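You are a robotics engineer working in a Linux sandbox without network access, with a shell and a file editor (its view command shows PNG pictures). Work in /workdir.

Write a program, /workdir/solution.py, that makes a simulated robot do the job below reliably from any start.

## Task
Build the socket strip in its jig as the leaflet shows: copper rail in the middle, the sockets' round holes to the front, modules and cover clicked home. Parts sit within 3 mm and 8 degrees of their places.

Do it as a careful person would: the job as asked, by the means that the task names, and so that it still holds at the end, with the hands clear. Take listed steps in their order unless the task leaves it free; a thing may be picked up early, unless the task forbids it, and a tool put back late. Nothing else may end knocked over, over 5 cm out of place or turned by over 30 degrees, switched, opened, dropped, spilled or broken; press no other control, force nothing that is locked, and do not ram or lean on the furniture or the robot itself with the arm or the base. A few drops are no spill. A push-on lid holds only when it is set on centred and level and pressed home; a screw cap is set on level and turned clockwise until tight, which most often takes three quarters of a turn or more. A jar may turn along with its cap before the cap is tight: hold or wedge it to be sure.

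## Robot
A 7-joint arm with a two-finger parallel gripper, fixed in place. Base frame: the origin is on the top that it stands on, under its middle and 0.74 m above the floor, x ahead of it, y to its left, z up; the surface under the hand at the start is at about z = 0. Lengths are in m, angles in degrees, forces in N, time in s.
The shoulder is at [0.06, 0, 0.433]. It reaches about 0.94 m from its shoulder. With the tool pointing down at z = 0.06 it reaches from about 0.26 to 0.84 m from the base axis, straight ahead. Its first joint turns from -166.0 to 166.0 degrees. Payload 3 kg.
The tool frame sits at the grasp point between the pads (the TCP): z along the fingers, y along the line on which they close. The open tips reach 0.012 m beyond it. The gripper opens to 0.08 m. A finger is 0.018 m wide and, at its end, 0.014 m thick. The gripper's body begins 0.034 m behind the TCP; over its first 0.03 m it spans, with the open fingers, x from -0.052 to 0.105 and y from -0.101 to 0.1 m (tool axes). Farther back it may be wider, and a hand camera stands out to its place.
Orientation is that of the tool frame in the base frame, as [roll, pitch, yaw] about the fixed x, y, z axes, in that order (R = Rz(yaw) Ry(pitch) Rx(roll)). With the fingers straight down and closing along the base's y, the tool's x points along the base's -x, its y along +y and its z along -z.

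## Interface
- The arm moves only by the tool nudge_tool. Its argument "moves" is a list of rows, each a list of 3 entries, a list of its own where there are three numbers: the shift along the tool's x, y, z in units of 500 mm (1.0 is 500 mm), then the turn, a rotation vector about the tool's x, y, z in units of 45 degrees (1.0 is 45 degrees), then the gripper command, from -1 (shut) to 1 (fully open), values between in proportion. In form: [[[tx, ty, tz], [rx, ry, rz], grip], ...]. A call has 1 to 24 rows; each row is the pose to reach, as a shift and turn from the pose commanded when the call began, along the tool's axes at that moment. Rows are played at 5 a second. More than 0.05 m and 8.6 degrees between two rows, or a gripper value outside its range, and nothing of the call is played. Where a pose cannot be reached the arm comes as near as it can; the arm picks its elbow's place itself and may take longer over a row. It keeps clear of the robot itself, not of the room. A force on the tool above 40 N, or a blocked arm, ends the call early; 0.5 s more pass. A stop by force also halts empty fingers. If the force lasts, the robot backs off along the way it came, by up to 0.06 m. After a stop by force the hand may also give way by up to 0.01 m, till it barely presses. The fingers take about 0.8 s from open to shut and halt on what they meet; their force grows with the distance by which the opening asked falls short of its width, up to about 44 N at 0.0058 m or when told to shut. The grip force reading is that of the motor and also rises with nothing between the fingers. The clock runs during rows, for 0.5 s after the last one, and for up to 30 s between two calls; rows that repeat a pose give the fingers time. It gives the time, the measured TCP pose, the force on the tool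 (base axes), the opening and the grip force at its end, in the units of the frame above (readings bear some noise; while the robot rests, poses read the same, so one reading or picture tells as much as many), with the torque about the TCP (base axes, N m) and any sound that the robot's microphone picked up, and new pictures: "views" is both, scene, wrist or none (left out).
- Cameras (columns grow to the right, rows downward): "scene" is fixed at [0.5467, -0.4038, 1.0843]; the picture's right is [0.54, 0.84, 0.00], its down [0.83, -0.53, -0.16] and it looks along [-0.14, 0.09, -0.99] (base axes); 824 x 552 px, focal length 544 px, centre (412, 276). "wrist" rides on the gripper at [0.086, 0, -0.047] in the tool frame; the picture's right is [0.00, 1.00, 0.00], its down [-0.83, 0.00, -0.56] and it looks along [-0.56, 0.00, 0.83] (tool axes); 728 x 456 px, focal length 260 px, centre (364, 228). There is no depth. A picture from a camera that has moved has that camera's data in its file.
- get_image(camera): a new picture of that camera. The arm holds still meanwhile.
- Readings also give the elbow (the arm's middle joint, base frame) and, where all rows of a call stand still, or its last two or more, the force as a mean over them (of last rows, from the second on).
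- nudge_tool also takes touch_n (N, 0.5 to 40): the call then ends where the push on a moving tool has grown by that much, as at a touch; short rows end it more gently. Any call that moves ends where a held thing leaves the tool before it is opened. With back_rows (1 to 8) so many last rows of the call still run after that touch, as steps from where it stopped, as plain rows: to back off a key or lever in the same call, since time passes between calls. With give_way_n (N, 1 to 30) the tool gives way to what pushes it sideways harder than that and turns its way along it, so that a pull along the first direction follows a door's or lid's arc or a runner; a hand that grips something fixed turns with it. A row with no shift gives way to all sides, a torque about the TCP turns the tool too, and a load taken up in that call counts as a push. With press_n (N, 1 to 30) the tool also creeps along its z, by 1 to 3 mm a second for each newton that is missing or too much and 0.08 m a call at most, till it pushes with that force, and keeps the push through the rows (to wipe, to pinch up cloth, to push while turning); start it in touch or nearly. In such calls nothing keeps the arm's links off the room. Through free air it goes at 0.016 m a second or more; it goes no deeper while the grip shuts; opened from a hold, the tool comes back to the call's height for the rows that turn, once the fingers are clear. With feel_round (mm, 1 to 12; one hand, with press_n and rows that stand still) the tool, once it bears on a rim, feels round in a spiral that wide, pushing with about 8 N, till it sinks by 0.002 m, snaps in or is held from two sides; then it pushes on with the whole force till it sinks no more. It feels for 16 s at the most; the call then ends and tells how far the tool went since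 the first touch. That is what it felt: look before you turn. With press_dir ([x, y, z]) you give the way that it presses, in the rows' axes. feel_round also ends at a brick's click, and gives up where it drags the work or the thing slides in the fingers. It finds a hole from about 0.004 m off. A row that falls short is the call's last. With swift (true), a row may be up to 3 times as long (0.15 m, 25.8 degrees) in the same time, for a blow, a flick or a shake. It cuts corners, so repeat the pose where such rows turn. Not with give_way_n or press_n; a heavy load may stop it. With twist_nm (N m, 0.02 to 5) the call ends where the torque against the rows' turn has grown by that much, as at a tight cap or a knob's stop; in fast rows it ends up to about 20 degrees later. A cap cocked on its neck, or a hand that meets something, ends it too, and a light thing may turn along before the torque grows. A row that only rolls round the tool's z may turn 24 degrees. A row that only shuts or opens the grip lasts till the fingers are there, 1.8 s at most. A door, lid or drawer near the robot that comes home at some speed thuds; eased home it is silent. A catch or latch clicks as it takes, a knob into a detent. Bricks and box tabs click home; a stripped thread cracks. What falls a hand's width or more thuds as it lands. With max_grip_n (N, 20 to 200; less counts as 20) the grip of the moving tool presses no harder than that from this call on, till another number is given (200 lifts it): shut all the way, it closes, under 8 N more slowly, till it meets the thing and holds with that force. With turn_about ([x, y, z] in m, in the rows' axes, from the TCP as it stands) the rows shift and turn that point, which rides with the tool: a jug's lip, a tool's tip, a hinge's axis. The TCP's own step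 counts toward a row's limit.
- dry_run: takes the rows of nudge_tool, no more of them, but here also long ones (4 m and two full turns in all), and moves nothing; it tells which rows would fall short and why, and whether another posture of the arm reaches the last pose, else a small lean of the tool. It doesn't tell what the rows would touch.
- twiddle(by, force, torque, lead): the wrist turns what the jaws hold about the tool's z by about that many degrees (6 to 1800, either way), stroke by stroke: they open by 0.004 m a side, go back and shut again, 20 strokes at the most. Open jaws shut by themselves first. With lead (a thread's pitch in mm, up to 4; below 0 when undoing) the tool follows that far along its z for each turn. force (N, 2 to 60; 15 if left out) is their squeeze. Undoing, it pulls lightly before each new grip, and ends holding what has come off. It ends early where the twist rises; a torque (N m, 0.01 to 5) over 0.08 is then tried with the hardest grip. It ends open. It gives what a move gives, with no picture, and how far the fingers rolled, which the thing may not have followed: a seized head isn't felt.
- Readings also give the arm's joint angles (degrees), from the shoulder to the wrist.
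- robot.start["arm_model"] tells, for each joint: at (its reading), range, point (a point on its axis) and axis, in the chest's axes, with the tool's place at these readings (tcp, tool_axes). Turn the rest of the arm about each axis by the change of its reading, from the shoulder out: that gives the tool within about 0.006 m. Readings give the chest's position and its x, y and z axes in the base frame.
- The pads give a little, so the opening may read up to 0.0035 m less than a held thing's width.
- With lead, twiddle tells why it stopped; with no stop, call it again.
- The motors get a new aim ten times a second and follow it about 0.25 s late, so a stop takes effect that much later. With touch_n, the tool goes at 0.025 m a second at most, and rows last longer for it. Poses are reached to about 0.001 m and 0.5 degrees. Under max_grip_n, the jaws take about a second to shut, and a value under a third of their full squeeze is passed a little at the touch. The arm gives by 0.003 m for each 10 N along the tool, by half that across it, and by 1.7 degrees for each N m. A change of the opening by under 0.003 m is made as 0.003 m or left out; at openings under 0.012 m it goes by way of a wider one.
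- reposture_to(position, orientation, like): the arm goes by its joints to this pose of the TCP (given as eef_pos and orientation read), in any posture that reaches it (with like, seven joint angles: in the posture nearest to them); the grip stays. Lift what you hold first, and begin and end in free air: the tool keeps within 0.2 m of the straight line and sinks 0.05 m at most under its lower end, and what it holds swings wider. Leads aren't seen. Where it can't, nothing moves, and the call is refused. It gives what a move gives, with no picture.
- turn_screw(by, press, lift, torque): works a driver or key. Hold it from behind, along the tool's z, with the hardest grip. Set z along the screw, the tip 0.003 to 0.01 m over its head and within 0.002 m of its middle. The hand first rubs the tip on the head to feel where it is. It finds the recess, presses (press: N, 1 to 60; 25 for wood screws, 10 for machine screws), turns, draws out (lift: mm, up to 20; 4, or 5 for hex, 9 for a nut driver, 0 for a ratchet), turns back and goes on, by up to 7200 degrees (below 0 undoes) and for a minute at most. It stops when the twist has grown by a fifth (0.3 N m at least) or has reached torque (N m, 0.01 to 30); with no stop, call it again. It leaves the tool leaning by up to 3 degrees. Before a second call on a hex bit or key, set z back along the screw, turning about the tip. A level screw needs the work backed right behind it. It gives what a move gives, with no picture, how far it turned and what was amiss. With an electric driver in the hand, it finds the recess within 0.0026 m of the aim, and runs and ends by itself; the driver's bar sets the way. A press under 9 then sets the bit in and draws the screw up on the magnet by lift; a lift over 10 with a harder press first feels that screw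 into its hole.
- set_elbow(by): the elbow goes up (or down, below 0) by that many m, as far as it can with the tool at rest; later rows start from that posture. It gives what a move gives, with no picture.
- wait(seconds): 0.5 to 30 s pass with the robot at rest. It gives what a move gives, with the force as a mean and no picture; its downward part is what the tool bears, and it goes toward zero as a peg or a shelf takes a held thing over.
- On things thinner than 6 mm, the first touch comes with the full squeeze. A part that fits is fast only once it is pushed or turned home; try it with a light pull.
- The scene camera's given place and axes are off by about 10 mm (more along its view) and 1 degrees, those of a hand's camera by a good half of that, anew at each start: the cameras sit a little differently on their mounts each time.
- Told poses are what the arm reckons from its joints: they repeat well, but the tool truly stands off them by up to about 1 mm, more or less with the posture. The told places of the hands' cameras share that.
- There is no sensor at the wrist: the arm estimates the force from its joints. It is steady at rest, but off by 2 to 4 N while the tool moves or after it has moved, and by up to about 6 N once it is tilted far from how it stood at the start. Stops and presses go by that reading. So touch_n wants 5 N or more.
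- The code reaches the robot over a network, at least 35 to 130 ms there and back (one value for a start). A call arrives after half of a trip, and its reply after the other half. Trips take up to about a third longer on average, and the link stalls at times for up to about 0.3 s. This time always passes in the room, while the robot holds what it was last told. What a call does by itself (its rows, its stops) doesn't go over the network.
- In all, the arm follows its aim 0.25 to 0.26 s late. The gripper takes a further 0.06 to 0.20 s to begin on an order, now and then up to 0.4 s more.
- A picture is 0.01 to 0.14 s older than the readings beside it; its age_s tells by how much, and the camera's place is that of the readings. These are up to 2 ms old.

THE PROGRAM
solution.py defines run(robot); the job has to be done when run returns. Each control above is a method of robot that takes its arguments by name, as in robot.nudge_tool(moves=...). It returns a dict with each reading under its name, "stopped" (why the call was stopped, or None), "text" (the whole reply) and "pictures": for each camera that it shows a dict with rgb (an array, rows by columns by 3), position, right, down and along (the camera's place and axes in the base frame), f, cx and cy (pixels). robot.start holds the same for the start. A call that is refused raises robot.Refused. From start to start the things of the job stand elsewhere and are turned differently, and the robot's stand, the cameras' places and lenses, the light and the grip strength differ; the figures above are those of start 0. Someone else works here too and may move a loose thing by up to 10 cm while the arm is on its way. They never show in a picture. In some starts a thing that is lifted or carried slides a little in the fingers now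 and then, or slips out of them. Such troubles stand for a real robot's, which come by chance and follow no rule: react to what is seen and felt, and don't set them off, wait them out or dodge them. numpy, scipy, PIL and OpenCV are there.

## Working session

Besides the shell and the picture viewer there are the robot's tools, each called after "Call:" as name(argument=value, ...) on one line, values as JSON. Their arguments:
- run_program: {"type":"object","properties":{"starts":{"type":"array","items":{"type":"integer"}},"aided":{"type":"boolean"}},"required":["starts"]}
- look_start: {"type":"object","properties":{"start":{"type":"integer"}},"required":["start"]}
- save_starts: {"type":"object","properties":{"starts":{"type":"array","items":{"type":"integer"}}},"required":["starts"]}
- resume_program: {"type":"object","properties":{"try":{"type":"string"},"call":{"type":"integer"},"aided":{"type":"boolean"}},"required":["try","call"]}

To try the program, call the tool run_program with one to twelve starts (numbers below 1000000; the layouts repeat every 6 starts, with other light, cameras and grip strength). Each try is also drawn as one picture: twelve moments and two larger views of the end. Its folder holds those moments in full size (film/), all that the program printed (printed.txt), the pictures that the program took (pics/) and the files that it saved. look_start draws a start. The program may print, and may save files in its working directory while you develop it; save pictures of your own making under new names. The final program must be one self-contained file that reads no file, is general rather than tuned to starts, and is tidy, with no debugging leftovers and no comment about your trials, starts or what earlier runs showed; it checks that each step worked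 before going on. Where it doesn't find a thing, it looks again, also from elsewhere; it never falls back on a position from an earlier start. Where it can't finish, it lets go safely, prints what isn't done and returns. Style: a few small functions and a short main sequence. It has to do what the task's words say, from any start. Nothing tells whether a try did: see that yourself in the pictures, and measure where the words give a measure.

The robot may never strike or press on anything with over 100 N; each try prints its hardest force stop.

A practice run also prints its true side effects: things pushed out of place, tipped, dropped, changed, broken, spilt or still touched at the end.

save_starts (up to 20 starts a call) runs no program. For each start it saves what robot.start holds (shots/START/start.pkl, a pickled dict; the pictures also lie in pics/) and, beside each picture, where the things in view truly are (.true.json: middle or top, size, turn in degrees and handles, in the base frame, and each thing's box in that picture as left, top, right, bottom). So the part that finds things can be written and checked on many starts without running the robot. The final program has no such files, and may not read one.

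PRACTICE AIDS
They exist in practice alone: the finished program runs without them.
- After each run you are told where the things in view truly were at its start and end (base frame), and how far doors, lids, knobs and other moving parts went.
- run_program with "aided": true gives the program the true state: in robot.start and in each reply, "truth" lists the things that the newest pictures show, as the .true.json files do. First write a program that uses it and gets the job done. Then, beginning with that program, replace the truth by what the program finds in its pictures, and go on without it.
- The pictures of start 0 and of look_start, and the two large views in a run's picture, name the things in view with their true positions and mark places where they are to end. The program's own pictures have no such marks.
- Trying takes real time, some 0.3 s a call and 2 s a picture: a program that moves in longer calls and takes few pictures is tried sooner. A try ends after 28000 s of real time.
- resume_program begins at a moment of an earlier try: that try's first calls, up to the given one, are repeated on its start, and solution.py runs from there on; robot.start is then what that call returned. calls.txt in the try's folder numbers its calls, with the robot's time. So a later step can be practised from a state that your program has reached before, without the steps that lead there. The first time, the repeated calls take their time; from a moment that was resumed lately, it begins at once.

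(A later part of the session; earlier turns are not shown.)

```bash
cd /workdir; cat dev/t_plan.py; cat dev/ed.py; cat dev/ov.py; cat dev/log.py; cat dev/res.py; ls; ls tries 2>/dev/null | tail -20
```

```text
exec(open('/workdir/dev/data.py').read())
import time
_gi=Grasp.__init__
def _g(s,k,*w): _gi(s,k,*w); s.way=tuple(int(x) for x in w[:4])
Grasp.__init__=_g
def scene_of(L):
    sc=Scene(); seen=[]
    for k,p in things(L):
        if any(k==k2 and np.linalg.norm(p[:3,3]-q[:3,3])<.015 for k2,q in seen): continue
        seen.append((k,p))
    J=dict(seen)['jig']
    for k,p in seen:
        if k=='leaflet': p=p@shift(0,-.0975)@RESTS[k]
        if k=='rail': k='copper' if (inverse(J)@p)[1,3]>.14 else 'brass'
        sc.things.append(Thing(k,p))
    return sc,J
def desc(g): 
    return f'{g.way}'
if __name__=='__main__':
  for L in map(int,sys.argv[1:]):
    sc,J=scene_of(L); st=pickle.load(open(f'/workdir/shots/{L}/start.pkl','rb')); ch=Chain(st); pl=Planner(ch,sc); done=[]; q=np.array(st['joint angles'])
    def go(goal,op,load):
        global q
        r=pl.route(q,goal,op,load); q=ch.solve(goal)
        return 'NOROUTE' if r is None else f'^{len(r)}/{max(ch.tool(j)[2,3] for j in r)*100:.0f}'
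    print('L',L)
    for kind,*xyz in STEPS:
        seat=J@shift(*np.array(xyz)*MM); t=time.time()
        for part in sorted([p for p in sc.all(kind) if p not in done],key=lambda p:-np.linalg.norm(p.pose[:3,3]-[.06,0,0])):
            plan=pl.plan(part,part.pose,seat)
            if plan: break
        if not plan: print('  ',kind,'NO PLAN',part.pose[:2,3].round(3)); part.pose=seat; done.append(part); continue
        out=''
        while True:
            g,stop=plan; room=pl.grasp_room(part,part.pose,g.pose,g.opening)
            out+=f' {desc(g)} gap{room*1000:.1f} '+go(backed(part.pose@g.pose),g.opening,None)
            if stop is not None: out+=str(q.round().astype(int))
            if kind=='shell': sc.vacant+=[part.pose@shift(x) for x in (0,.06,-.06,.12,-.12)]
            part.in_hand=inverse(g.held); dest=seat if stop is None else stop[1]
            G=dest@g.held; out+=go(backed(G) if stop is None else raised(G, HOVER),g.width,part); part.pose=dest
            if stop is None: break
            out+=f' via yaw {yaw_of(stop[1]):.0f}'; plan=pl.plan(part,part.pose,seat)
        done.append(part); print('  ',kind,out,f'{time.time()-t:.0f}s')
def sub(f,a,b,n=1):
    s=open(f).read(); assert s.count(a)>=1,(f,a); open(f,'w').write(s.replace(a,b) if n==0 else s.replace(a,b,n))
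def between(f,a,b,new):
    s=open(f).read(); i=s.index(a); j=s.index(b,i); open(f,'w').write(s[:i]+new+s[j:])
p,c,d,e,f,g,l=['/workdir/'+x for x in ('src/b_parts.py','src/c_view.py','src/d_search.py','src/e_plan.py','src/f_arm.py','src/g_job.py','dev/log.py')]
exec(open('/workdir/dev/tools.py').read())
np.set_printoptions(suppress=True,linewidth=160)
def state(run,k):
    f=sorted(glob.glob(f'/workdir/runs/{run}*/v{int(k):03d}.pkl'))[0]; D=pickle.load(open(f,'rb'))
    v=View(D['pic'],D['width'],D['mount'].copy()); sc=Scene(); sc.bench=D['bench']; sc.load=None; sc.enough=D.get('enough',.46); v.truth=D.get('truth')
    for kind,pose,ih,seated in D['things']:
        t=Thing(kind,pose); t.seated=seated; t.in_hand=ih; sc.things.append(t)
        if ih is not None: t.pose=v.tool@ih; sc.load=t
    for t,l,f in zip(sc.things,D.get('lost',()),D.get('forms',())): t.lost=l; t.form=f
    v.joints=D['joints']
    return v,sc
def raw(v,x0,y0,x1,y1,s):
    return cv2.resize(np.clip(v.rgb[y0:y1,x0:x1,::-1],0,255).astype(np.uint8),None,fx=s,fy=s,interpolation=cv2.INTER_CUBIC)


# ======== development logging ========
import pickle, time, sys
np.set_printoptions(suppress=True, linewidth=200, precision=1)
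_print=print
def print(*a):
    with open('log.txt','a') as f: _print(*a,file=f)
    if not str(a[0]).startswith((' ','==')): _print(*[str(x)[:150] for x in a])
_J=[None]; _N=[0]; _T0=time.time()
def _d(A,B):
    D=inverse(A)@B; return np.r_[D[:3,3]*1000,turn_of(D)].round(1)
def _p(T): return f"({T[0,3]*1000:.1f},{T[1,3]*1000:.1f},{T[2,3]*1000:.1f}) yaw {yaw_of(T):.1f} tilt {np.degrees(np.arccos(np.clip(abs(T[2,2]),0,1))):.1f}"
def _wrap(cls,name):
    def deco(f):
        old=getattr(cls,name); setattr(cls,name,lambda s,*a,**k:f(old,s,*a,**k))
    return deco
_fit=fit; _S=[]
def fit(*a,**k):
    r=_fit(*a,**k); _S.append(r); return r
def _tail(s):
    r=s.reply; return f"t{r['time_s']:.0f} F{r['wrist_force']} w{r['width']*1000:.1f} g{r['grip_force']}"+''.join(f' {k}={v}' for k,v in r.items() if v and (k in('heard','stopped') or 'reach' in k or 'hardest' in k))
@_wrap(Arm,'look')
def _(old,s):
    g=s.robot.get_image; got=[]
    class R:
        def get_image(_,**k): got.append(g(**k)); return got[0]
    r=s.robot; s.robot=R(); v=old(s); s.robot=r; _N[0]+=1; v.name=str(_N[0]); J=_J[0]
    pickle.dump({'pic':got[0]['pictures']['wrist'],'width':s.width,'mount':s.mount.copy(),'bench':J.scene.bench,'vacant':J.scene.vacant,'enough':J.scene.enough,'lost':[t.lost for t in J.scene.things],'forms':[t.form for t in J.scene.things],'truth':got[0].get('truth'),'things':[(t.kind,t.pose,t.in_hand if t is J.load else None,t.seated) for t in J.scene.things],'joints':s.joints},open(f'v{_N[0]:03d}.pkl','wb'))
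    print(f'  look v{_N[0]} bias',s.bias*1000)
    for t in J.scene.things:
        if t.lost or t.form==FLAT:
            for x in got[0].get('truth') or []:
                if np.linalg.norm(np.subtract(x['centre'][:2],t.pose[:2,3]))<.12 and t.kind in x['name'].replace('strip ',''): print('  TRUTH',x['name'],x['centre'],x['yaw'],'tilt',x['tilt'],x['foot_top_z'])
    return v
@_wrap(Arm,'move')
def _(old,s,goal,*a,**k):
    r=old(s,goal,*a,**k); print('    move',sys._getframe(2).f_code.co_name,_d(goal,s.pose),_tail(s)); return r
@_wrap(Arm,'swing')
def _(old,s,q):
    g=s.robot.reposture_to; rb=s.robot
    class R:
        Refused=rb.Refused; nudge_tool=staticmethod(rb.nudge_tool)
        def reposture_to(_,**k):
            try: return g(**k)
            except rb.Refused as e: print('!   refused',str(e)); raise
    s.robot=R(); r=old(s,q); s.robot=rb; print('    swing' if r else '!   swing',q.round(),'off',np.abs(s.joints-q).max().round(),f'z{s.pose[2,3]*1000:.0f}',_tail(s)); return r
_gi=Grasp.__init__
def _g(s,k,*w): _gi(s,k,*w); s.way=tuple(int(x) for x in w[:4])
Grasp.__init__=_g
@_wrap(Assembly,'__init__')
def _(old,s,r): _J[0]=s; pickle.dump({k:v for k,v in r.start.items() if k!='pictures'},open('start.pkl','wb')); old(s,r)
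@_wrap(Scene,'best_fit')
def _(old,s,t,*a):
    r=old(s,t,*a); s.last=getattr(s,'last',[])+[round(float(r[1]),2)]; return r
@_wrap(Scene,'evidence')
def _(old,s,*a):
    r=old(s,*a); s.last[-1]=(s.last[-1],round(float(r),2)); return r
@_wrap(Scene,'find')
def _(old,s,t,views,*a,**k):
    P=t.pose; s.last=[]; t0=time.time(); r=old(s,t,views,*a,**k); print('  find' if r else '  NOFIND',t.kind,s.last,_p(t.pose),_d(P,t.pose) if t in s.things else '',f'{time.time()-t0:.0f}s'); return r
@_wrap(Scene,'recover')
def _(old,s,t,views):
    s.last=[]; t0=time.time(); r=old(s,t,views); print('  recover' if r else '  NORECOVER',t.form,s.last,_p(t.pose),f'{time.time()-t0:.0f}s'); return r
@_wrap(Assembly,'hunt')
def _(old,s,t): old(s,t); print('  hunted',t.form,_p(t.pose),t.lost,[round(float(x[1]),2) for x in _S[-3:]])
@_wrap(Planner,'drag')
def _(old,s,t,*a):
    t0=time.time(); r=old(s,t,*a); print('  drag',r and [_p(x) for x in r],f'{time.time()-t0:.0f}s'); return r
@_wrap(Assembly,'calibrate')
def _(old,s,v): r=old(s,v); print(f'  mount{len(v)}',s.arm.mount.round(2).tolist(),'share',round(_S[-1][1],2),_p(s.base.pose)); return r
@_wrap(Assembly,'find_rails')
def _(old,s,v): s.scene.last=[]; old(s,v); print('  rails',s.scene.last,[(t.kind,_p(t.pose)) for t in s.scene.things[-3:]])
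@_wrap(Assembly,'choose')
def _(old,s,*a):
    t0=time.time(); r=old(s,*a); print('  plan',r[0].kind,_p(r[0].pose),r[1] and r[1].way,'via '+_p(r[2][0]) if r[2] is not None else '',s.planner.margin*1000,f'{time.time()-t0:.0f}s'); return r
@_wrap(Assembly,'measure_load')
def _(old,s,v):
    P=v.tool@s.load.in_hand; n=len(_S); r=old(s,v); print('  load',_d(P,s.load.pose),round(_S[n][1],2),[(round(float(x[1]),2),_d(P,x[0]).tolist()) for x in sorted(_S[n+1:],key=lambda r:-r[1])[:1]]); return r
@_wrap(Assembly,'measure_base')
def _(old,s,v):
    P=s.base.pose; old(s,v); print('  base',_d(P,_S[-1][0]),round(_S[-1][1],2))
@_wrap(Assembly,'sits')
def _(old,s,part,place):
    r=old(s,part,place); print('  sits' if r else '! sits',part.kind,_d(s.base.pose@place,_S[-1][0]),round(_S[-1][1],2)); return r
@_wrap(Assembly,'install')
def _(old,s,kind,place): print('==',kind,f'real {time.time()-_T0:.0f}s'); return old(s,kind,place)
_ste=slid_to_end
def slid_to_end(v,P):
    r=_ste(v,P); print('  end',_d(P,r)[0]); return r
@_wrap(Assembly,'bed_rail')
def _(old,s,*a):
    r=old(s,*a); print('  bed' if r else '! bed',r); return r
_shine=Scene.shine
def _sh(s,r,P,m,v):
    x=_shine(s,r,P,m,v); print('  shine',m,r.form,round(x,2),_p(P)); return x
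Scene.shine=_sh
@_wrap(Planner,'rake')
def _(old,s,*a):
    t0=time.time(); r=old(s,*a); print('  rake',r and (r[0].way,[_p(x) for x in r[1][1:4]]),f'{time.time()-t0:.0f}s'); return r
"""python dev/res.py RUN K body.py : builds solution.py that resumes at look K of a run"""
import sys,glob,pickle,base64,os,re,zlib
d=sorted(glob.glob(f'/workdir/runs/{sys.argv[1]}*'))[0]; k=int(sys.argv[2]); D=pickle.load(open(f'{d}/v{k:03d}.pkl','rb')); D.pop('pic')
s=int(d.split('start')[1])
f=f'{d}/start.pkl' if os.path.exists(f'{d}/start.pkl') else f'/workdir/shots/{s}/start.pkl'
S=pickle.load(open(f,'rb')); D['start']={x:S[x] for x in ('arm_model','chest position')}
calls=[l.split()[0] for l in open(f'{d}/calls.txt') if 'get_image' in l]
open('/tmp/state.py','w').write(f'''
import base64,zlib
_D=pickle.loads(zlib.decompress(base64.b64decode({base64.b64encode(zlib.compress(pickle.dumps(D)))!r})))
def restore(robot):
    robot.start.update(_D['start']); job=Assembly(robot); job.arm.mount[:]=_D['mount']; job.scene.bench=_D['bench']; job.scene.vacant=_D.get('vacant',[])
    for kind,pose,ih,seated in _D['things']:
        t=Thing(kind,pose); t.seated=seated; t.in_hand=ih; job.scene.things.append(t)
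        if ih is not None: job.load=t; job.arm.opening=0
        if kind=='jig' or kind=='shell' and seated: job.base=t
    job.scene.enough=_D.get('enough',.46)
    for t,l in zip(job.scene.things,_D.get('lost',())): t.lost=l
    for t,l in zip(job.scene.things,_D.get('forms',())): t.form=l
    return job
''')
os.system(f'/workdir/dev/mk.sh dev/log.py /tmp/state.py {sys.argv[3]}'); print('try',os.path.basename(d),'call',calls[k-1])
__pycache__
dev
old
pics
runs
shots
solution.py
src
start0
```

```bash
cd /workdir; cat src/a_geo.py src/b_model.py src/b_parts.py
```

```text
"""Builds the socket strip in its jig, in the leaflet's order.

Everything is found by fitting edge models of the kit to pictures of the wrist camera, which is first calibrated
on the jig. Each part is measured again just before it is gripped and once more in the hand, is pushed home until
it snaps, and is checked in its seat. Parts that have been moved or have slipped out are looked for anew; where
the fingers can't get at them, they are first dragged or raked into the open.
Poses are 4 x 4 matrices, in m; angles are in degrees.
"""
import contextlib
import copy
import functools
import heapq
import itertools

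import cv2
import numpy as np
from scipy.optimize import least_squares
from scipy.spatial.transform import Rotation

MM = 0.001


# ---------------------------------------------------------------- poses

def shift(x=0.0, y=0.0, z=0.0):
    pose = np.eye(4)
    pose[:3, 3] = x, y, z
    return pose


def turn(x=0.0, y=0.0, z=0.0):
    """The pose of a rotation vector, in degrees."""
    pose = np.eye(4)
    pose[:3, :3] = cv2.Rodrigues(np.radians([x, y, z]))[0]
    return pose


def turn_of(pose):
    return Rotation.from_matrix(pose[:3, :3]).as_rotvec(degrees=True)


def yaw_of(pose):
    return np.degrees(np.arctan2(pose[1, 0], pose[0, 0]))


def inverse(pose):
    return np.linalg.inv(pose)


def apply(pose, points):
    return np.asarray(points) @ pose[:3, :3].T + pose[:3, 3]


def unit(vectors):
    return vectors / (np.linalg.norm(vectors, axis=-1, keepdims=True) + 1e-12)


DOWN = turn(x=180)


# ---------------------------------------------------------------- shapes, in mm

def box(x0, x1, y0, y1, z0, z1):
    return np.sort([[x0, y0, z0], [x1, y1, z1]], axis=0).astype(float)


def block(length, width, z0, z1, x=0.0, y=0.0):
    return box(x - length / 2, x + length / 2, y - width / 2, y + width / 2, z0, z1)


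def outline(length, width, z, x=0.0, y=0.0, bright=0):
    """The four edges of a level rectangle. bright: 1 if it is lighter than its
    surroundings, -1 if darker, 0 if that depends on the light."""
    corners = [(x + a * length / 2, y + b * width / 2, z) for a, b in ((-1, -1), (1, -1), (1, 1), (-1, 1))]
    return [(corners[i - 1], corners[i], bright) for i in range(4)]


def ring(radius, z, x=0.0, y=0.0, bright=0):
    angles = np.linspace(0, 2 * np.pi, 13)
    corners = np.c_[x + radius * np.cos(angles), y + radius * np.sin(angles), np.full(13, z)]
    return [(a, b, bright) for a, b in zip(corners, corners[1:])]


def wires(solid, floor=True):
    """The edges of a box; those of its floor can be left out."""
    (x, y, _), (length, width, _) = solid.mean(axis=0), solid[1] - solid[0]
    top, bottom = (outline(length, width, z, x, y) for z in solid[::-1, 2])
    return top + [(a[0], b[0], 0) for a, b in zip(top, bottom)] + (bottom if floor else [])


def corners_of(solid):
    return np.array(list(itertools.product(*solid.T)))


def hidden(points, eye, solids, pose):
    """Which points lie behind one of the boxes as seen from the eye."""
    start = apply(inverse(pose), points)[:, None]
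    ray = apply(inverse(pose), eye) - start + 1e-12
    near, far = np.sort([(solids[:, 0] + 0.3 * MM - start) / ray, (solids[:, 1] - 0.3 * MM - start) / ray], axis=0)
    return (np.maximum(near.max(axis=2), 0) < np.minimum(far.min(axis=2), 1)).any(axis=1)


class Shape:
    """Boxes that fill space and hide things, and points along the edges that a camera sees.
    A line on a round surface comes with that surface's normal: it is an edge only when seen from the side."""

    def __init__(self, solids, edges):
        self.solids = np.array(solids) * MM
        self.bounds = np.array([self.solids[:, 0].min(axis=0), self.solids[:, 1].max(axis=0)])
        rows = []
        for start, end, bright, *normal in edges:
            run = np.subtract(end, start)
            count = int(np.clip(np.linalg.norm(run) / 2, 1, 40))
            rows += [np.r_[(start + run * (i + 0.5) / count) * MM, unit(run), normal or [0, 0, 0], bright]
                     for i in range(count)]
        self.points, self.tangents, self.normals, bright = np.split(np.array(rows), [3, 6, 9], axis=1)
        self.bright = bright[:, 0]

    def shows(self, eye, pose):
        """Which edge points show from the eye."""
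        eye = apply(inverse(pose), eye)
        sideways = np.abs((unit(eye - self.points) * self.normals).sum(axis=1)) < 0.26
        return sideways & ~hidden(self.points, eye, self.solids, np.eye(4))

    def squashed(self, width):
        """The shape of a soft thing that is squeezed to a width."""
        shape, scale = copy.copy(self), [1, width / np.ptp(self.bounds[:, 1]), 1]
        shape.points, shape.solids = self.points * scale, self.solids * scale
        return shape

    def lowest(self, pose):
        return min(apply(pose, corners_of(solid))[:, 2].min() for solid in self.solids)

    def resting(self, pose):
        """A pose, raised or lowered until the shape's lowest corner is on the table."""
        return shift(z=-self.lowest(pose)) @ pose


def gap(solids, pose, others):
    """A lower bound on the distance from some boxes to other (boxes, pose); below 0 where they overlap."""
    least = np.inf
    for boxes, frame in others:
        relative = inverse(pose) @ frame
        theirs = relative[:3, :3].T
        axes = unit(np.vstack([np.eye(3), theirs, np.cross(np.eye(3)[:, None], theirs).reshape(9, 3) + 1e-6])).T
        apart = np.abs((apply(relative, boxes.mean(axis=1)) - solids.mean(axis=1)[:, None]) @ axes)
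        extents = (np.ptp(solids, axis=1) @ np.abs(axes))[:, None] + np.ptp(boxes, axis=1) @ np.abs(theirs @ axes)
        least = min(least, (apart - extents / 2).max(axis=2).min())
    return least


# ---------------------------------------------------------------- the kit, in mm; each origin is under the middle

SIDES = (-1, 1)
RAILS, FLAT = ("copper", "brass"), "flat rail"
BAYS = (-35.5, 10.5, 56.5, 102.5)  # the sockets' places along the shell
CLIPS = (-93.4, -69, -23, 23, 69, 93.4)  # the clips' places along a rail
POCKETS = {  # place along the shell, length and width
    "boot": (-153, 18, 22), "switch": (-126.5, 22, 30), "breaker": (-99.5, 20, 28),
    "surge": (-76.5, 14, 38), "charger": (147.5, 23, 38),
}


def jig_shape():
    """The origin is on top of the plate. Each guide is chamfered towards the shell."""
    guides = [(block(40, 10.2, 0, 4, 135 * a, 34.8 * b), block(40, 8.4, 4, 7, 135 * a, 35.7 * b))
              for a in SIDES for b in SIDES]
    guides += [(block(10.2, 14.2, 0, 4, 173.8, 19.8 * b), block(8.4, 14.2, 4, 7, 174.7, 19.8 * b)) for b in SIDES]
    stop = block(10.2, 54, 0, 4, -173.8), block(8.4, 54, 4, 7, -174.7)
    edges = outline(398.5, 93, 0)
    for foot, top in guides + [stop]:
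        edges += wires(foot)[8:] + wires(top)[:4]
    bolts = [block(8, 8, 0, 3, 189.5 * a, 38 * b) for a in SIDES for b in SIDES]
    return Shape([*stop, block(398.5, 93, -8, 0), *itertools.chain(*guides), *bolts], edges)


def shell_shape():
    solids = [block(336, 58, 0, 3), block(17, 22, 0, 4, 176.5)]
    edges = outline(335.7, 58, 7.8) + outline(17, 22.2, 4, 176.5)[1:] + outline(328, 46.5, 12.3, bright=-1)[1::2]
    edges += outline(328, 44, 7.8, bright=-1)[::2]
    for side in SIDES:
        solids += [box(-168, 168, 23.3 * side, 29 * side, 0, 8), box(-165, 165, 23.3 * side, 26 * side, 0, 13),
                   block(4, 58, 0, 8, 166 * side)]
        for x in (-62, 129):
            solids += [block(5.2, 7.2, 0, 11, x, 7.5 * side)]
            edges += outline(5.2, 7.2, 11, x, 7.5 * side, 1)[::2] + outline(5.2, 9.9, 9.5, x, 7.5 * side, 1)[1::2]
        for x in np.arange(-58.5, 126, 46):
            edges += outline(3.3, 4, 11.9, x, 21.5 * side, 1)[::2]
    for x, length, width in POCKETS.values():
        edges += outline(length + 4.75, width + 4.75, 10, x, 0, 1) + outline(length + 0.55, width + 0.55, 9, x, 0, -1)
        solids += [wall for side in SIDES for wall in (block(length + 4, 2, 0, 9, x, side * (width / 2 + 1.3)),
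                                                       block(2, width + 4, 0, 9, x + side * (length / 2 + 1.3)))]
    return Shape(solids, edges)


def cover_shape():
    body = block(335, 57.4, 0, 30)
    windows = [(-126.5, 15, 23.8), (-99.5, 11, 11), (-76.5, 6.3, 6.3), (147.5, 19.4, 32.4)]
    windows += [(x, 38.4, 38.2) for x in BAYS]
    return Shape([body], wires(body) + [e for x, *size in windows for e in outline(*size, 31, x, 0, -1)])


def rail_shape():
    edges = outline(195, 1.2, 13)[1::2] + outline(195, 4.4, 0.6)[1::2]
    for x, side in itertools.product(CLIPS, SIDES):
        corners = [(x + dx, 2.2 * side, z) for dx, z in ((-4, 1), (-4, 12.6), (4, 12.6), (4, 1))]
        edges += [(a, b, 0) for a, b in zip(corners, corners[1:])]
    return Shape([block(195, 1.2, 0, 13)], edges)


def flat_rail_shape():
    """A rail on its side, its foot towards +y."""
    edges = [((-97.5, 6.5, z), (97.5, 6.5, z), 0) for z in (0, 4.4)]
    edges += [((a + 4, y, z), (b - 4, y, z), 0) for a, b in zip(CLIPS, CLIPS[1:])
              for y, z in ((-6.15, 2.8), (5.3, 4.4))]
    for x in CLIPS:
        corners = [(x + dx, y, 4.4) for dx, y in ((-4, 5.3), (-4, -6.65), (4, -6.65), (4, 5.3))]
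        edges += [(a, b, 0) for a, b in zip(corners, corners[1:])]
    return Shape([block(195, 12.4, 0, 2.8)], edges)


def rack_shape():
    bars = [box(57 * a, 67 * a, y0, y1, 6, 12) for a in SIDES for y0, y1 in ((-27, -3), (3, 27), (-39, -33), (33, 39))]
    return Shape([*bars, block(180, 84, 0, 6)], outline(179.7, 83.7, 5.8) + [e for bar in bars for e in wires(bar)])


def module_shape(length, width, height, cap, marks):
    body = block(length, width, 0, height)
    return Shape([body, cap], wires(body) + marks)


def boot_shape():
    normals = [np.array([0, np.cos(angle), np.sin(angle)]) for angle in np.linspace(0, 2 * np.pi, 13)]
    mouth = [(-35, 0, 16.5) + 4.6 * normal for normal in normals]
    tail = [((-9, 0, 16.5) + 7.3 * normal, end, 0, *normal) for normal, end in zip(normals[1:], mouth[1:])]
    rim = [(a, b, 0) for a, b in zip(mouth, mouth[1:])]
    return module_shape(17.5, 21.3, 27.6, box(-34, -9, -3.5, 3.5, 13, 20), tail + rim)


SHAPES = {
    "jig": jig_shape(), "rack": rack_shape(), "shell": shell_shape(), "cover": cover_shape(),
    "copper": rail_shape(), "brass": rail_shape(), FLAT: flat_rail_shape(),
    "leaflet": Shape([box(-210, 210, 0, 100, -6, 0), box(-210, 210, 100, 300, -6, 0)], outline(420, 300, 0, 0, 150, 1)),
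    "socket": module_shape(43.7, 45.6, 31.5, block(35.7, 35.7, 31, 35.6),
                           outline(35.7, 35.6, 35.6) + ring(2.75, 35.8, 0, -7.85, -1)
                           + outline(2.1, 7.9, 35.8, -6.3, 4.5, -1) + outline(2.1, 7.9, 35.8, 6.3, 4.5, -1)),
    "charger": module_shape(22.6, 37.3, 31.7, block(17.7, 30, 31, 35.5),
                            outline(17.7, 30, 35.6)
                            + outline(12.3, 5, 35.7, 0, -8, -1) + outline(12.3, 5, 35.7, 0, 8, -1)),
    "surge": module_shape(13.7, 37.5, 30.7, block(4, 4, 30, 35), ring(2.55, 34.8, bright=1)),
    "switch": module_shape(21.4, 29.3, 31.5, block(14.5, 23.3, 31, 38.2),
                           outline(14.5, 23.3, 38.2) + outline(14.5, 23.3, 31.7)),
    "breaker": module_shape(19.8, 27.7, 30.8, block(8.5, 8.5, 30, 38.5),
                            ring(5, 38.3, bright=-1) + ring(5, 30.8, bright=-1)),
    "boot": boot_shape(),
}
RESTS = {  # how things stand whose origin isn't on the table
    "jig": shift(z=8 * MM), "leaflet": shift(z=5.3 * MM) @ turn(x=60), **dict.fromkeys(RAILS, shift(z=6 * MM)),
}
GREY, BLACK, RED = (0, 180, 0, 0.25, 0.6, 9), (0, 180, 0, 0.5, 0, 0.65), (0, 13, 0.5, 1, 0.3, 9)
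PAINTS = {  # hue and its tolerance, least and most saturation, least and most brightness against the picture's median
    "rack": BLACK, "shell": GREY, "cover": GREY, "leaflet": GREY, "boot": BLACK,
    "socket": (216, 22, 0.35, 1, 0.2, 9), "charger": (23, 10, 0.55, 1, 0.3, 9), "breaker": (46, 12, 0.58, 1, 0.3, 9),
    "surge": (125, 22, 0.38, 1, 0.2, 9), "switch": RED, "jig": RED,
    "copper": (15, 15, 0.45, 1, 0.3, 9), "brass": (46, 12, 0.5, 1, 0.3, 9),
}
MODULES = ("socket", *POCKETS)
WITH_BUTTON = ("switch", "breaker")
LIES = [np.eye(4), turn(y=90), turn(x=90), turn(x=-90), turn(y=-90)]  # upright, or on a side
TUMBLES = [*LIES[:4], turn(x=180), turn(y=-27)]  # also upside down, or propped up at one end
TWO_WAY = ("rack", "charger", "surge", "switch", "breaker", *RAILS)  # the same after half a turn
TWINS = {  # other poses in which a thing looks nearly the same
    "socket": [turn(z=yaw) for yaw in (90, 180, 270)], **dict.fromkeys(("shell", "cover", "boot", FLAT), [turn(z=180)]),
}
STAND = MM * np.array([  # what the arm itself stands on: a round foot, a plate, and the arm's base
    *[block(220 * np.cos(angle), 220 * np.sin(angle + np.pi / 12), 0, 67) for angle in np.arange(6) * np.pi / 12],
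    box(-198, 148, -132, 216, 67, 103), box(-55, 102, -112, 0, 103, 150), box(-45, 102, -95, 0, 150, 215),
    box(-15, 132, -72, 72, 103, 520),
])
GRIP_HEIGHTS = {"shell": 14, "copper": 20.5, "brass": 20.5, "socket": 30, "charger": 28, "surge": 28, "switch": 28,
                "breaker": 28, "boot": 26, "cover": 28, FLAT: 12.6}
STEPS = [  # the leaflet's order, with each part's place in the shell (the shell's own is in the jig)
    ("shell", 0, 0, 0), ("copper", 33.5, 0, 4), ("brass", 33.5, 15, 4), ("brass", 33.5, -15, 4),
    *[("socket", x, 0, 4) for x in BAYS],
    *[(kind, POCKETS[kind][0], 0, 4) for kind in ("charger", "surge", "switch", "breaker", "boot")], ("cover", 0, 0, 8),
]
```

```bash
cd /workdir; cat src/c_view.py src/d_search.py
```

```text
# ---------------------------------------------------------------- pictures and pose fitting

CAMERA = shift(0.086, 0, -0.047) @ turn(y=-34.23) @ turn(z=90)  # in the tool's frame
OPPONENT = np.float32([[1 / 3, 1 / 3, 1 / 3], [0.8, -0.8, 0], [0.4, 0.4, -0.8]])


def nudged(pose, change):
    """A pose changed along and about its own axes (mm and degrees)."""
    return pose @ shift(*change[:3] * MM) @ turn(*change[3:])


def fingers(opening, tips=13):
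    """The boxes that the two fingers fill, in the tool's frame."""
    gape = opening / 2 / MM
    sections = (10, 0, 15, -9, tips), (12, 1, 22, -22, -9), (13, 1, 30, -60, -22)
    return MM * np.array([box(-half, half, side * (gape + inner), side * (gape + outer), z0, z1)
                          for side in SIDES for half, inner, outer, z0, z1 in sections])


class View:
    """A picture of the wrist camera. mount is the correction of the camera's told pose."""

    def __init__(self, picture, opening, mount):
        self.rgb = picture["rgb"].astype(np.float32)
        self.colour = cv2.GaussianBlur(self.rgb @ OPPONENT.T, (0, 0), 0.6)
        self.focal, self.centre = picture["f"], np.array([picture["cx"], picture["cy"]]) - 0.5
        self.told = shift(*picture["position"])
        axes = np.transpose([picture[axis] for axis in ("right", "down", "along")])
        self.told[:3, :3] = Rotation.from_matrix(axes).as_matrix()
        self.tool = self.told @ inverse(CAMERA)
        self.opening, self.mount = opening, mount

    @property
    def camera(self):
        return nudged(self.told, self.mount)

    def project(self, points):
        local = apply(inverse(self.camera), points)
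        return local[..., :2] / np.maximum(local[..., 2:], 1e-3) * self.focal + self.centre

    def on_level(self, pixels, z):
        """The points at height z that these pixels show."""
        camera, flat = self.camera, (np.asarray(pixels) - self.centre) / self.focal
        rays = flat @ camera[:3, :2].T + camera[:3, 2]
        return camera[:3, 3] + rays * (z - camera[2, 3]) / np.minimum(rays[..., 2:], -1e-3)

    def sees(self, points, things=(), margin=4):
        """Which points are in the picture, and not behind the fingers or one of the things."""
        pixels = self.project(points)
        seen = ((pixels > margin) & (pixels < 2 * self.centre - margin)).all(axis=1)
        for solids, pose in [(fingers(self.opening), self.tool), *things]:
            if seen.any():
                seen[seen] = ~hidden(points[seen], self.camera[:3, 3], solids, pose)
        return seen

    def edges(self, points, tangents, bright, reach):
        """Looks for an edge within reach pixels of each point. Gives the edges' places,
        their normals, and weights from 0 to 1 that grow with the contrast."""
        pixels = self.project(points)
        along = unit(self.project(points + tangents * 1e-4) - pixels)
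        normals = along[:, ::-1] * [1, -1]
        steps = np.arange(-reach - 1, reach + 1.25, 0.5)
        line = pixels[:, None] + normals[:, None] * steps[:, None]
        profile = sum(cv2.remap(self.colour, np.float32(line + along[:, None] * side), None, cv2.INTER_CUBIC,
                                borderMode=cv2.BORDER_REPLICATE) for side in (-1.2, 0, 1.2)) / 3
        slope = profile[:, 2:] - profile[:, :-2]
        strength = np.linalg.norm(slope, axis=2)
        strength = np.where(bright[:, None] * slope[..., 0] < 0, 0, strength)
        before, middle, after = strength[:, :-2], strength[:, 1:-1], strength[:, 2:]
        peaks = (middle >= before) & (middle > after)
        best = np.argmax(peaks * np.sqrt(middle) / (1 + (steps[2:-2] / reach) ** 2), axis=1)
        before, middle, after, peak = (a[np.arange(len(best)), best] for a in (before, middle, after, peaks))
        offset = steps[2:-2][best] + 0.25 * peak * (before - after) / np.minimum(before + after - 2 * middle, -1e-6)
        return pixels + normals * offset[:, None], normals, peak * middle ** 2 / (middle ** 2 + 6 ** 2)


def edge_matches(shape, pose, views, things, reach):
    """For each view that shows a shape: the view, the points that it shows, and the edges found near them."""
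    points, tangents, matches = apply(pose, shape.points), shape.tangents @ pose[:3, :3].T, []
    for view in views:
        seen = view.sees(points, things) & shape.shows(view.camera[:3, 3], pose)
        if seen.any():
            edges = view.edges(points[seen], tangents[seen], shape.bright[seen], reach)
            matches.append((view, shape.points[seen], *edges))
    return matches


def robust_step(misses, change, spread, contrast, reach):
    """A least squares step that discounts far misses and keeps the whole change within its expected spread."""
    base, step = misses(change), np.zeros(len(spread))
    slopes = np.array([(misses(change + probe) - base) / 0.01 for probe in np.eye(len(spread)) * 0.01]).T
    for scale in (reach, reach / 2, reach / 3, reach / 3):
        weights = contrast / (1 + ((base + slopes @ step) / scale) ** 2) / reach ** 2
        step = -np.linalg.solve(slopes.T * weights @ slopes + np.diag(spread ** -2),
                                slopes.T * weights @ base + change / spread ** 2)
    return step


def fit(shape, pose, views, freedom, things=(), reaches=(6, 4, 2.5, 1.5, 1.5), axes=None, calibrate=False):
    """Moves a shape's edges onto those in the views. freedom is the expected error of the pose (3 x mm,
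    3 x degrees) in the given axes; things are the (boxes, pose) that may hide it. With calibrate, the
    camera's mount is corrected too. Gives the pose and the share of its edges that were found."""
    spread = np.r_[freedom, [8, 8, 8, 1, 1, 1] if calibrate else []] + 1e-6
    change, mount, frame = np.zeros(len(spread)), views[0].mount.copy(), shift(*pose[:3, 3])
    frame[:3, :3] = np.eye(3) if axes is None else axes[:3, :3]
    local = inverse(frame) @ pose

    def misses(change):
        if calibrate:
            views[0].mount[:] = mount + change[6:]
        moved = nudged(frame, change[:6]) @ local
        return np.concatenate([((view.project(apply(moved, points)) - places) * normals).sum(axis=1)
                               for view, points, places, normals, _ in matches])

    for reach in reaches:
        matches = edge_matches(shape, nudged(frame, change[:6]) @ local, views, things, reach)
        if sum(len(match[1]) for match in matches) < 12:
            return pose, 0.0
        contrast = np.concatenate([match[4] for match in matches])
        change = change + robust_step(misses, change, spread, contrast, reach)
        share = np.mean(contrast * np.exp(-misses(change) ** 2))
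    return nudged(frame, change[:6]) @ local, share


# ---------------------------------------------------------------- finding things

ON_TABLE, ANYHOW = (8, 8, 0, 0, 0, 4), (8, 8, 4, 2, 2, 4)  # freedoms for fit


def blurred(image, sigma):
    return cv2.GaussianBlur(np.float32(image), (0, 0), sigma)


def tint(rgb):
    """A colour apart from its brightness."""
    level = np.log(rgb + 5)
    return level - level.mean(axis=-1, keepdims=True)


def painted(view, kind):
    """Which pixels have the colour of a kind of thing."""
    hue, tolerance, palest, richest, darkest, lightest = PAINTS[kind]
    hues, saturations, values = cv2.split(cv2.cvtColor(blurred(view.rgb, 0.7), cv2.COLOR_RGB2HSV))
    values /= np.median(values)
    return ((np.abs((hues - hue + 180) % 360 - 180) <= tolerance) & (saturations >= palest) & (saturations <= richest)
            & (values >= darkest) & (values <= lightest))


def grain(view, sigma, things, level):
    """Strength and direction of the edges round each pixel, as the square of a complex number.
    The edges of the fingers and of known things that stand above a level are left out."""
    across, down = (cv2.Sobel(view.colour, cv2.CV_32F, *axis, scale=1 / 8) for axis in ((1, 0), (0, 1)))
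    field = ((down - 1j * across) ** 2).sum(axis=2) / ((across ** 2 + down ** 2).sum(axis=2) + 4 ** 2)
    coarse = np.mgrid[2:field.shape[1]:4, 2:field.shape[0]:4].T
    free = view.sees(view.on_level(coarse.reshape(-1, 2), level + MM), things, margin=0).reshape(coarse.shape[:2])
    field *= cv2.erode(cv2.resize(np.float32(free), field.shape[::-1]), np.ones((3, 3)))
    return np.pad(blurred(field.real, sigma) + 1j * blurred(field.imag, sigma), 1)


def agreement(view, field, points, tangents):
    """How well each row of edge points follows the edges in a picture."""
    pixels = view.project(points)
    along = (view.project(points + tangents * MM) - pixels) @ [1, -1j]
    columns, rows = np.clip(pixels + 1.5, 0, np.array(field.shape[::-1]) - 1).astype(int).transpose(2, 0, 1)
    return (field[rows, columns] * np.exp(2j * np.angle(along))).real.mean(axis=1)


def distinct(pairs, spots, distance, count):
    """The first few pairs of a spot's and a yaw's number that aren't near an earlier one, or its half turn."""
    kept = []
    while len(pairs) and len(kept) < count:
        spot, yaw = pairs[0]
        kept.append((spot, yaw))
        apart = np.linalg.norm(spots[pairs[:, 0]] - spots[spot], axis=1) > distance
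        pairs = pairs[apart | ((pairs[:, 1] - yaw + 3) % 36 > 6)]
    return kept


def slid_to_end(view, pose):
    """A held rail's pose, slid along it to where its colour ends against the grey shell."""
    side = np.sign(apply(inverse(pose), view.camera[:3, 3])[0])
    places = np.arange(65, 135, 0.1)
    places = places[view.sees(apply(pose, np.outer(places, [side * MM, 0, 0])), margin=1)]
    line = np.outer(places, [side * MM, 0, 0])
    foot = np.array([view.project(apply(pose @ shift(y=y * MM), line)) for y in (-1, 0, 1)])
    red, _, blue = cv2.remap(blurred(view.rgb, 0.8), np.float32(foot), None, cv2.INTER_CUBIC).mean(axis=0).T
    warmth = np.log((red + 10) / (blue + 10))
    rough = places[np.argmax(np.cumsum(np.clip(warmth - np.median(warmth[-30:]) - 0.2, -0.15, 0.15)))]
    end = places[np.argmin(np.gradient(red - blue) * (np.abs(places - rough) < 1))]
    return pose @ shift((end - 97.5) * side * MM)


class Thing:
    """form is the thing's kind, except for a rail that lies on its side."""

    def __init__(self, kind, pose):
        self.kind, self.form, self.pose = kind, kind, pose
        self.in_hand = self.origin = None
        self.seated = self.lost = self.hunted = False

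    @property
    def shape(self):
        return SHAPES[self.form]


class Scene:
    """The things that have been found, the colour of the table under them, and the share
    of a thing's edges that has to be seen in this light for it to count as found."""

    def __init__(self):
        self.things, self.vacant, self.bench, self.enough = [], [], None, 0.4

    def all(self, kind):
        return [thing for thing in self.things if thing.kind == kind]

    def solids(self, *left_out):
        """The (boxes, pose) of everything whose place is known."""
        return [(STAND, np.eye(4))] + [(thing.shape.solids, thing.pose) for thing in self.things
                                       if thing not in left_out and not thing.lost]

    def spots(self, view, thing, anchor, pitch, radius):
        """Places near a thing's last one that have its colour, with table round about."""
        breadth = np.ptp(thing.shape.solids[0], axis=0)[:2].min() * view.focal / (view.camera[2, 3] - anchor[2])
        bare = np.zeros(view.rgb.shape[:2], bool)
        if self.bench is not None:
            bare = np.linalg.norm(tint(blurred(view.rgb, 1)) - self.bench, axis=2) < 0.08
        likely = blurred(painted(view, thing.kind) & ~bare, max(0.3 * breadth, pitch / 2))[::pitch, ::pitch] > 0.15
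        if self.bench is not None and not thing.lost:
            likely &= blurred(bare[::pitch, ::pitch], max(breadth, 10) / pitch) > 0.1
        spots = view.on_level(np.argwhere(likely)[:, ::-1] * pitch, anchor[2])
        spots = spots[np.linalg.norm((spots - thing.pose[:3, 3])[:, :2], axis=1) < radius]
        return spots[view.sees(spots, self.solids(thing))]

    def guesses(self, view, thing, rest, radius):
        """The poses, lying in one way on the table, that agree best with a picture."""
        shape, body = thing.shape, thing.shape.solids[0]
        anchor = apply(rest, np.r_[body.mean(axis=0)[:2], body[1, 2]])
        pitch = int(max(2, np.linalg.norm(np.ptp(shape.bounds, axis=0)) * view.focal / view.camera[2, 3] / 45))
        spots = self.spots(view, thing, anchor, pitch, radius)
        if not len(spots):
            return []
        shown = shape.shows([0, 0, 1], rest)
        swing = 45 if thing.kind == "leaflet" else 180
        turns = np.array([turn(z=yaw_of(thing.pose) + yaw) @ shift(*-anchor) @ rest for yaw in range(-swing, swing, 5)])
        points = np.array([apply(pose, shape.points[shown]) for pose in turns])
        tangents = shape.tangents[shown] @ turns[:, :3, :3].transpose(0, 2, 1)
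        field = grain(view, 0.7 * pitch, self.solids(thing), rest[2, 3])
        pairs = np.indices((len(spots), len(turns))).reshape(2, -1).T
        for samples, kept in ((16, 8000), (160, 2000)):
            some = np.linspace(0, shown.sum() - 1, samples).astype(int)
            scores = [agreement(view, field, spots[spot, None] + points[:, some][yaw], tangents[:, some][yaw])
                      for spot, yaw in (part.T for part in np.array_split(pairs, len(pairs) * samples // 10 ** 5 + 1))]
            pairs = pairs[np.argsort(-np.concatenate(scores))[:kept]]
        apart = 0.3 * np.ptp(shape.bounds, axis=0)[:2].min()
        return [shift(*spots[spot]) @ turns[yaw] for spot, yaw in distinct(pairs, spots, apart, 4)]

    def shine(self, rail, pose, metal, views):
        """The share of a rail's length that shows a metal's colour where no other thing accounts for it."""
        spine = apply(pose, np.linspace([-0.09, 0, 0], [0.09, 0, 0]) + [0, 0, 0.85 * rail.shape.bounds[1, 2]])
        others = [(solids + np.outer(SIDES, [0, 2.5, 1]) * MM, frame) for solids, frame in self.solids(rail)]
        pixels = [view.project(spine[view.sees(spine, others)]).astype(int).T for view in views]
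        coloured = sum(painted(view, metal)[rows, columns].sum() for view, (columns, rows) in zip(views, pixels))
        return coloured / max(1, sum(view.sees(spine).sum() for view in views))

    def plausible(self, thing, pose, views):
        """Whether a thing can lie at a pose; a lost rail mustn't be taken for one of the others."""
        if gap(thing.shape.solids, pose, self.solids(thing)) < -4 * MM:
            return False
        return not (thing.lost and thing.kind in RAILS) or self.shine(thing, pose, thing.kind, views) > 0.25

    def best_fit(self, thing, poses, views, freedom=ON_TABLE):
        """Fits a thing from several poses, then from the winner's twins. Gives the best pose and its share.
        It counts against a pose if it is sunk into the table."""
        def best(starts):
            fits = [fit(thing.shape, start, views, freedom, self.solids(thing)) for start in starts]
            fits.sort(key=lambda result: result[1] + 30 * min(0, thing.shape.lowest(result[0])), reverse=True)
            return next((result for result in fits if self.plausible(thing, result[0], views)), (thing.pose, 0.0))

        pose, share = best(poses)
        if share > 0.25:
            pose, share = best([pose] + [pose @ twin for twin in TWINS.get(thing.form, ())])
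        if thing.form in TWO_WAY and pose[:3, 0] @ thing.pose[:3, 0] < 0:
            pose = pose @ turn(z=180)
        return pose, share

    def evidence(self, thing, pose, views):
        """The mean share of a thing's edges in the views that show it. The arm's errors may shift each a little."""
        shares = [fit(thing.shape, pose, [view], (2, 2, 0, 0, 0, 0.5), self.solids(thing), (4, 2.5, 1.5, 1.5))[1]
                  for view in views]
        return sum(shares) / max(1, np.count_nonzero(shares))

    def find(self, thing, views, radius):
        """Looks for a thing within a radius of its pose, and corrects the pose if it is found.
        Unless a match is clear, up to four views are searched for a better one."""
        results = []
        for view in views:
            guesses = self.guesses(view, thing, RESTS.get(thing.kind, np.eye(4)), radius)
            guesses = [fit(thing.shape, guess, [view], ON_TABLE)[0] for guess in guesses]
            pose, share = self.best_fit(thing, guesses + [thing.pose] * (thing in self.things), views)
            results.append((pose, share and self.evidence(thing, pose, views)))
            pose, share = max(results, key=lambda result: result[1])
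            strict = thing.kind == "leaflet" or len(results) < min(4, len(views))
            if share > self.enough * (1.35 if strict else 1):
                thing.pose = pose
                return True
        return False

    def recover(self, thing, views):
        """Looks for a lost thing; it may have fallen onto others, and onto its side."""
        tumbles, levels = (TUMBLES, (0, 11)) if thing.kind in MODULES else (TUMBLES[:1], (0, 7, 13, 20))
        results = []
        for thing.form in (thing.kind, FLAT) if thing.kind in RAILS else (thing.kind,):
            rests = [shift(z=level * MM) @ thing.shape.resting(tumble) for tumble in tumbles for level in levels]
            guesses = [guess for rest in rests for guess in self.guesses(views[0], thing, rest, 0.4)]
            results.append((*self.best_fit(thing, guesses, views, ANYHOW), thing.form))
        pose, share, thing.form = max(results, key=lambda result: result[1])
        if share > self.enough:
            thing.pose, thing.lost = pose, False
        return not thing.lost

    def learn_bench(self, view, jig):
        """Takes the table's colour from a band round the jig."""
        band = apply(jig.pose, Shape(jig.shape.solids, outline(440, 130, -8)).points)
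        columns, rows = view.project(band[view.sees(band)]).astype(int).T
        self.bench = np.median(tint(view.rgb[rows, columns]), axis=0)
```

```bash
cd /workdir; ls runs | tail -40; grep -n '^!' runs/047*start89/log.txt | head -12; echo; grep -h '^!   refused' runs/04[2-7]*/log.txt | cut -c1-200 | sort | uniq -c | sort -rn | head -20
```

```text
040_start55
040_start56
040_start57
040_start58
040_start59
040_start60
040_start61
040_start62
040_start63
041_start57
041_start65
041_start66
042_start67
042_start68
042_start69
042_start70
042_start71
042_start72
042_start73
042_start74
042_start75
042_start76
042_start77
042_start78
043_start71
044_start71
045_start59
046_start59
047_start79
047_start80
047_start81
047_start82
047_start83
047_start84
047_start85
047_start86
047_start87
047_start88
047_start89
047_start90
310:!   refused it found no way there; nothing moved
318:!   refused it found no way there; nothing moved
320:!   swing [ -62.   32.    4.  171.  -55.   -7. -192.] off 46.0 z88 t328 F[0.1, -3.0, 0.9] w58.3 g0.0 out of reach, approached as far as the arm can=row 1 (row 1: the arm would meet the robot's body; short by 0.003 m and 1.0 degrees)
324:!   refused it found no way there; nothing moved
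326:!   swing [ -85.   35.   19.  170.  -70.    6. -184.] off 23.0 z88 t333 F[0.1, -3.1, 0.9] w58.3 g0.0 out of reach, approached as far as the arm can=row 1 (row 1: the arm would meet the robot's body; short by 0.013 m and 3.0 degrees)
330:!   refused it found no way there; nothing moved
332:!   swing [ -85.   35.   19.  170.  -70.    6. -184.] off 23.0 z88 t338 F[0.1, -3.0, 0.9] w58.3 g0.1 out of reach, approached as far as the arm can=row 1 (row 1: the arm would meet the robot's body; short by 0.014 m and 3.0 degrees)
336:!   refused it found no way there; nothing moved
338:!   swing [ -85.   35.   19.  170.  -70.    6. -184.] off 23.0 z88 t342 F[0.1, -3.0, 0.8] w58.3 g0.1 out of reach, approached as far as the arm can=row 1 (row 1: the arm would meet the robot's body; short by 0.014 m and 3.0 degrees)
342:!   refused it found no way there; nothing moved
344:!   swing [ -85.   35.   19.  170.  -70.    6. -184.] off 23.0 z88 t347 F[0.0, -3.0, 0.8] w58.3 g0.0 out of reach, approached as far as the arm can=row 1 (row 1: the arm would meet the robot's body; short by 0.014 m and 3.0 degrees)
348:!   refused it found no way there; nothing moved

     42 !   refused it found no way there; nothing moved
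```

```bash
cd /workdir; for d in runs/042* runs/047*; do echo "$d $(grep -c '^!   refused' $d/log.txt) $(grep -A8 '^!   refused' $d/log.txt | grep -E 'swing' | cut -c1-70 | head -4 | tr '\n' ';')"; done
```

```text
runs/042_start67 0 
runs/042_start68 0 
runs/042_start69 0 
runs/042_start70 0 
runs/042_start71 2     swing [ -84.   28.   19.  171.  -70.    3. -183.] off 2.0 z92 t363;    swing [ -63.   32.    4.  171.  -55.   -7. -193.] off 31.0 z72 t36;    swing [-66.  16.  16. 157.  23.  29.  16.] off 3.0 z121 t375 F[0.1;
runs/042_start72 0 
runs/042_start73 0 
runs/042_start74 0 
runs/042_start75 0 
runs/042_start76 0 
runs/042_start77 3     swing [ -64.   32.    4.  169.  -64.   -6. -185.] off 22.0 z71 t35;    swing [ -84.   28.   19.  171.  -70.    3. -182.] off 24.0 z92 t36;
runs/042_start78 0 
runs/047_start79 0 
runs/047_start80 0 
runs/047_start81 0 
runs/047_start82 0 
runs/047_start83 4     swing [ -84.   28.   18.  171.  -70.    3. -183.] off 1.0 z92 t356;    swing [ -63.   32.    3.  170.  -61.   -7. -188.] off 25.0 z72 t35;    swing [ -82.   28.   17.  171.  -71.    2. -181.] off 20.0 z92 t37;
runs/047_start84 0 
runs/047_start85 0 
runs/047_start86 0 
runs/047_start87 0 
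runs/047_start88 0 
runs/047_start89 31     swing [ -83.   28.   18.  171.  -71.    3. -182.] off 26.0 z92 t32;!   swing [ -62.   32.    4.  171.  -55.   -7. -192.] off 46.0 z88 t32;!   swing [ -85.   35.   19.  170.  -70.    6. -184.] off 23.0 z88 t33;!   swing [ -85.   35.   19.  170.  -70.    6. -184.] off 23.0 z88 t33;
runs/047_start90 0 
```

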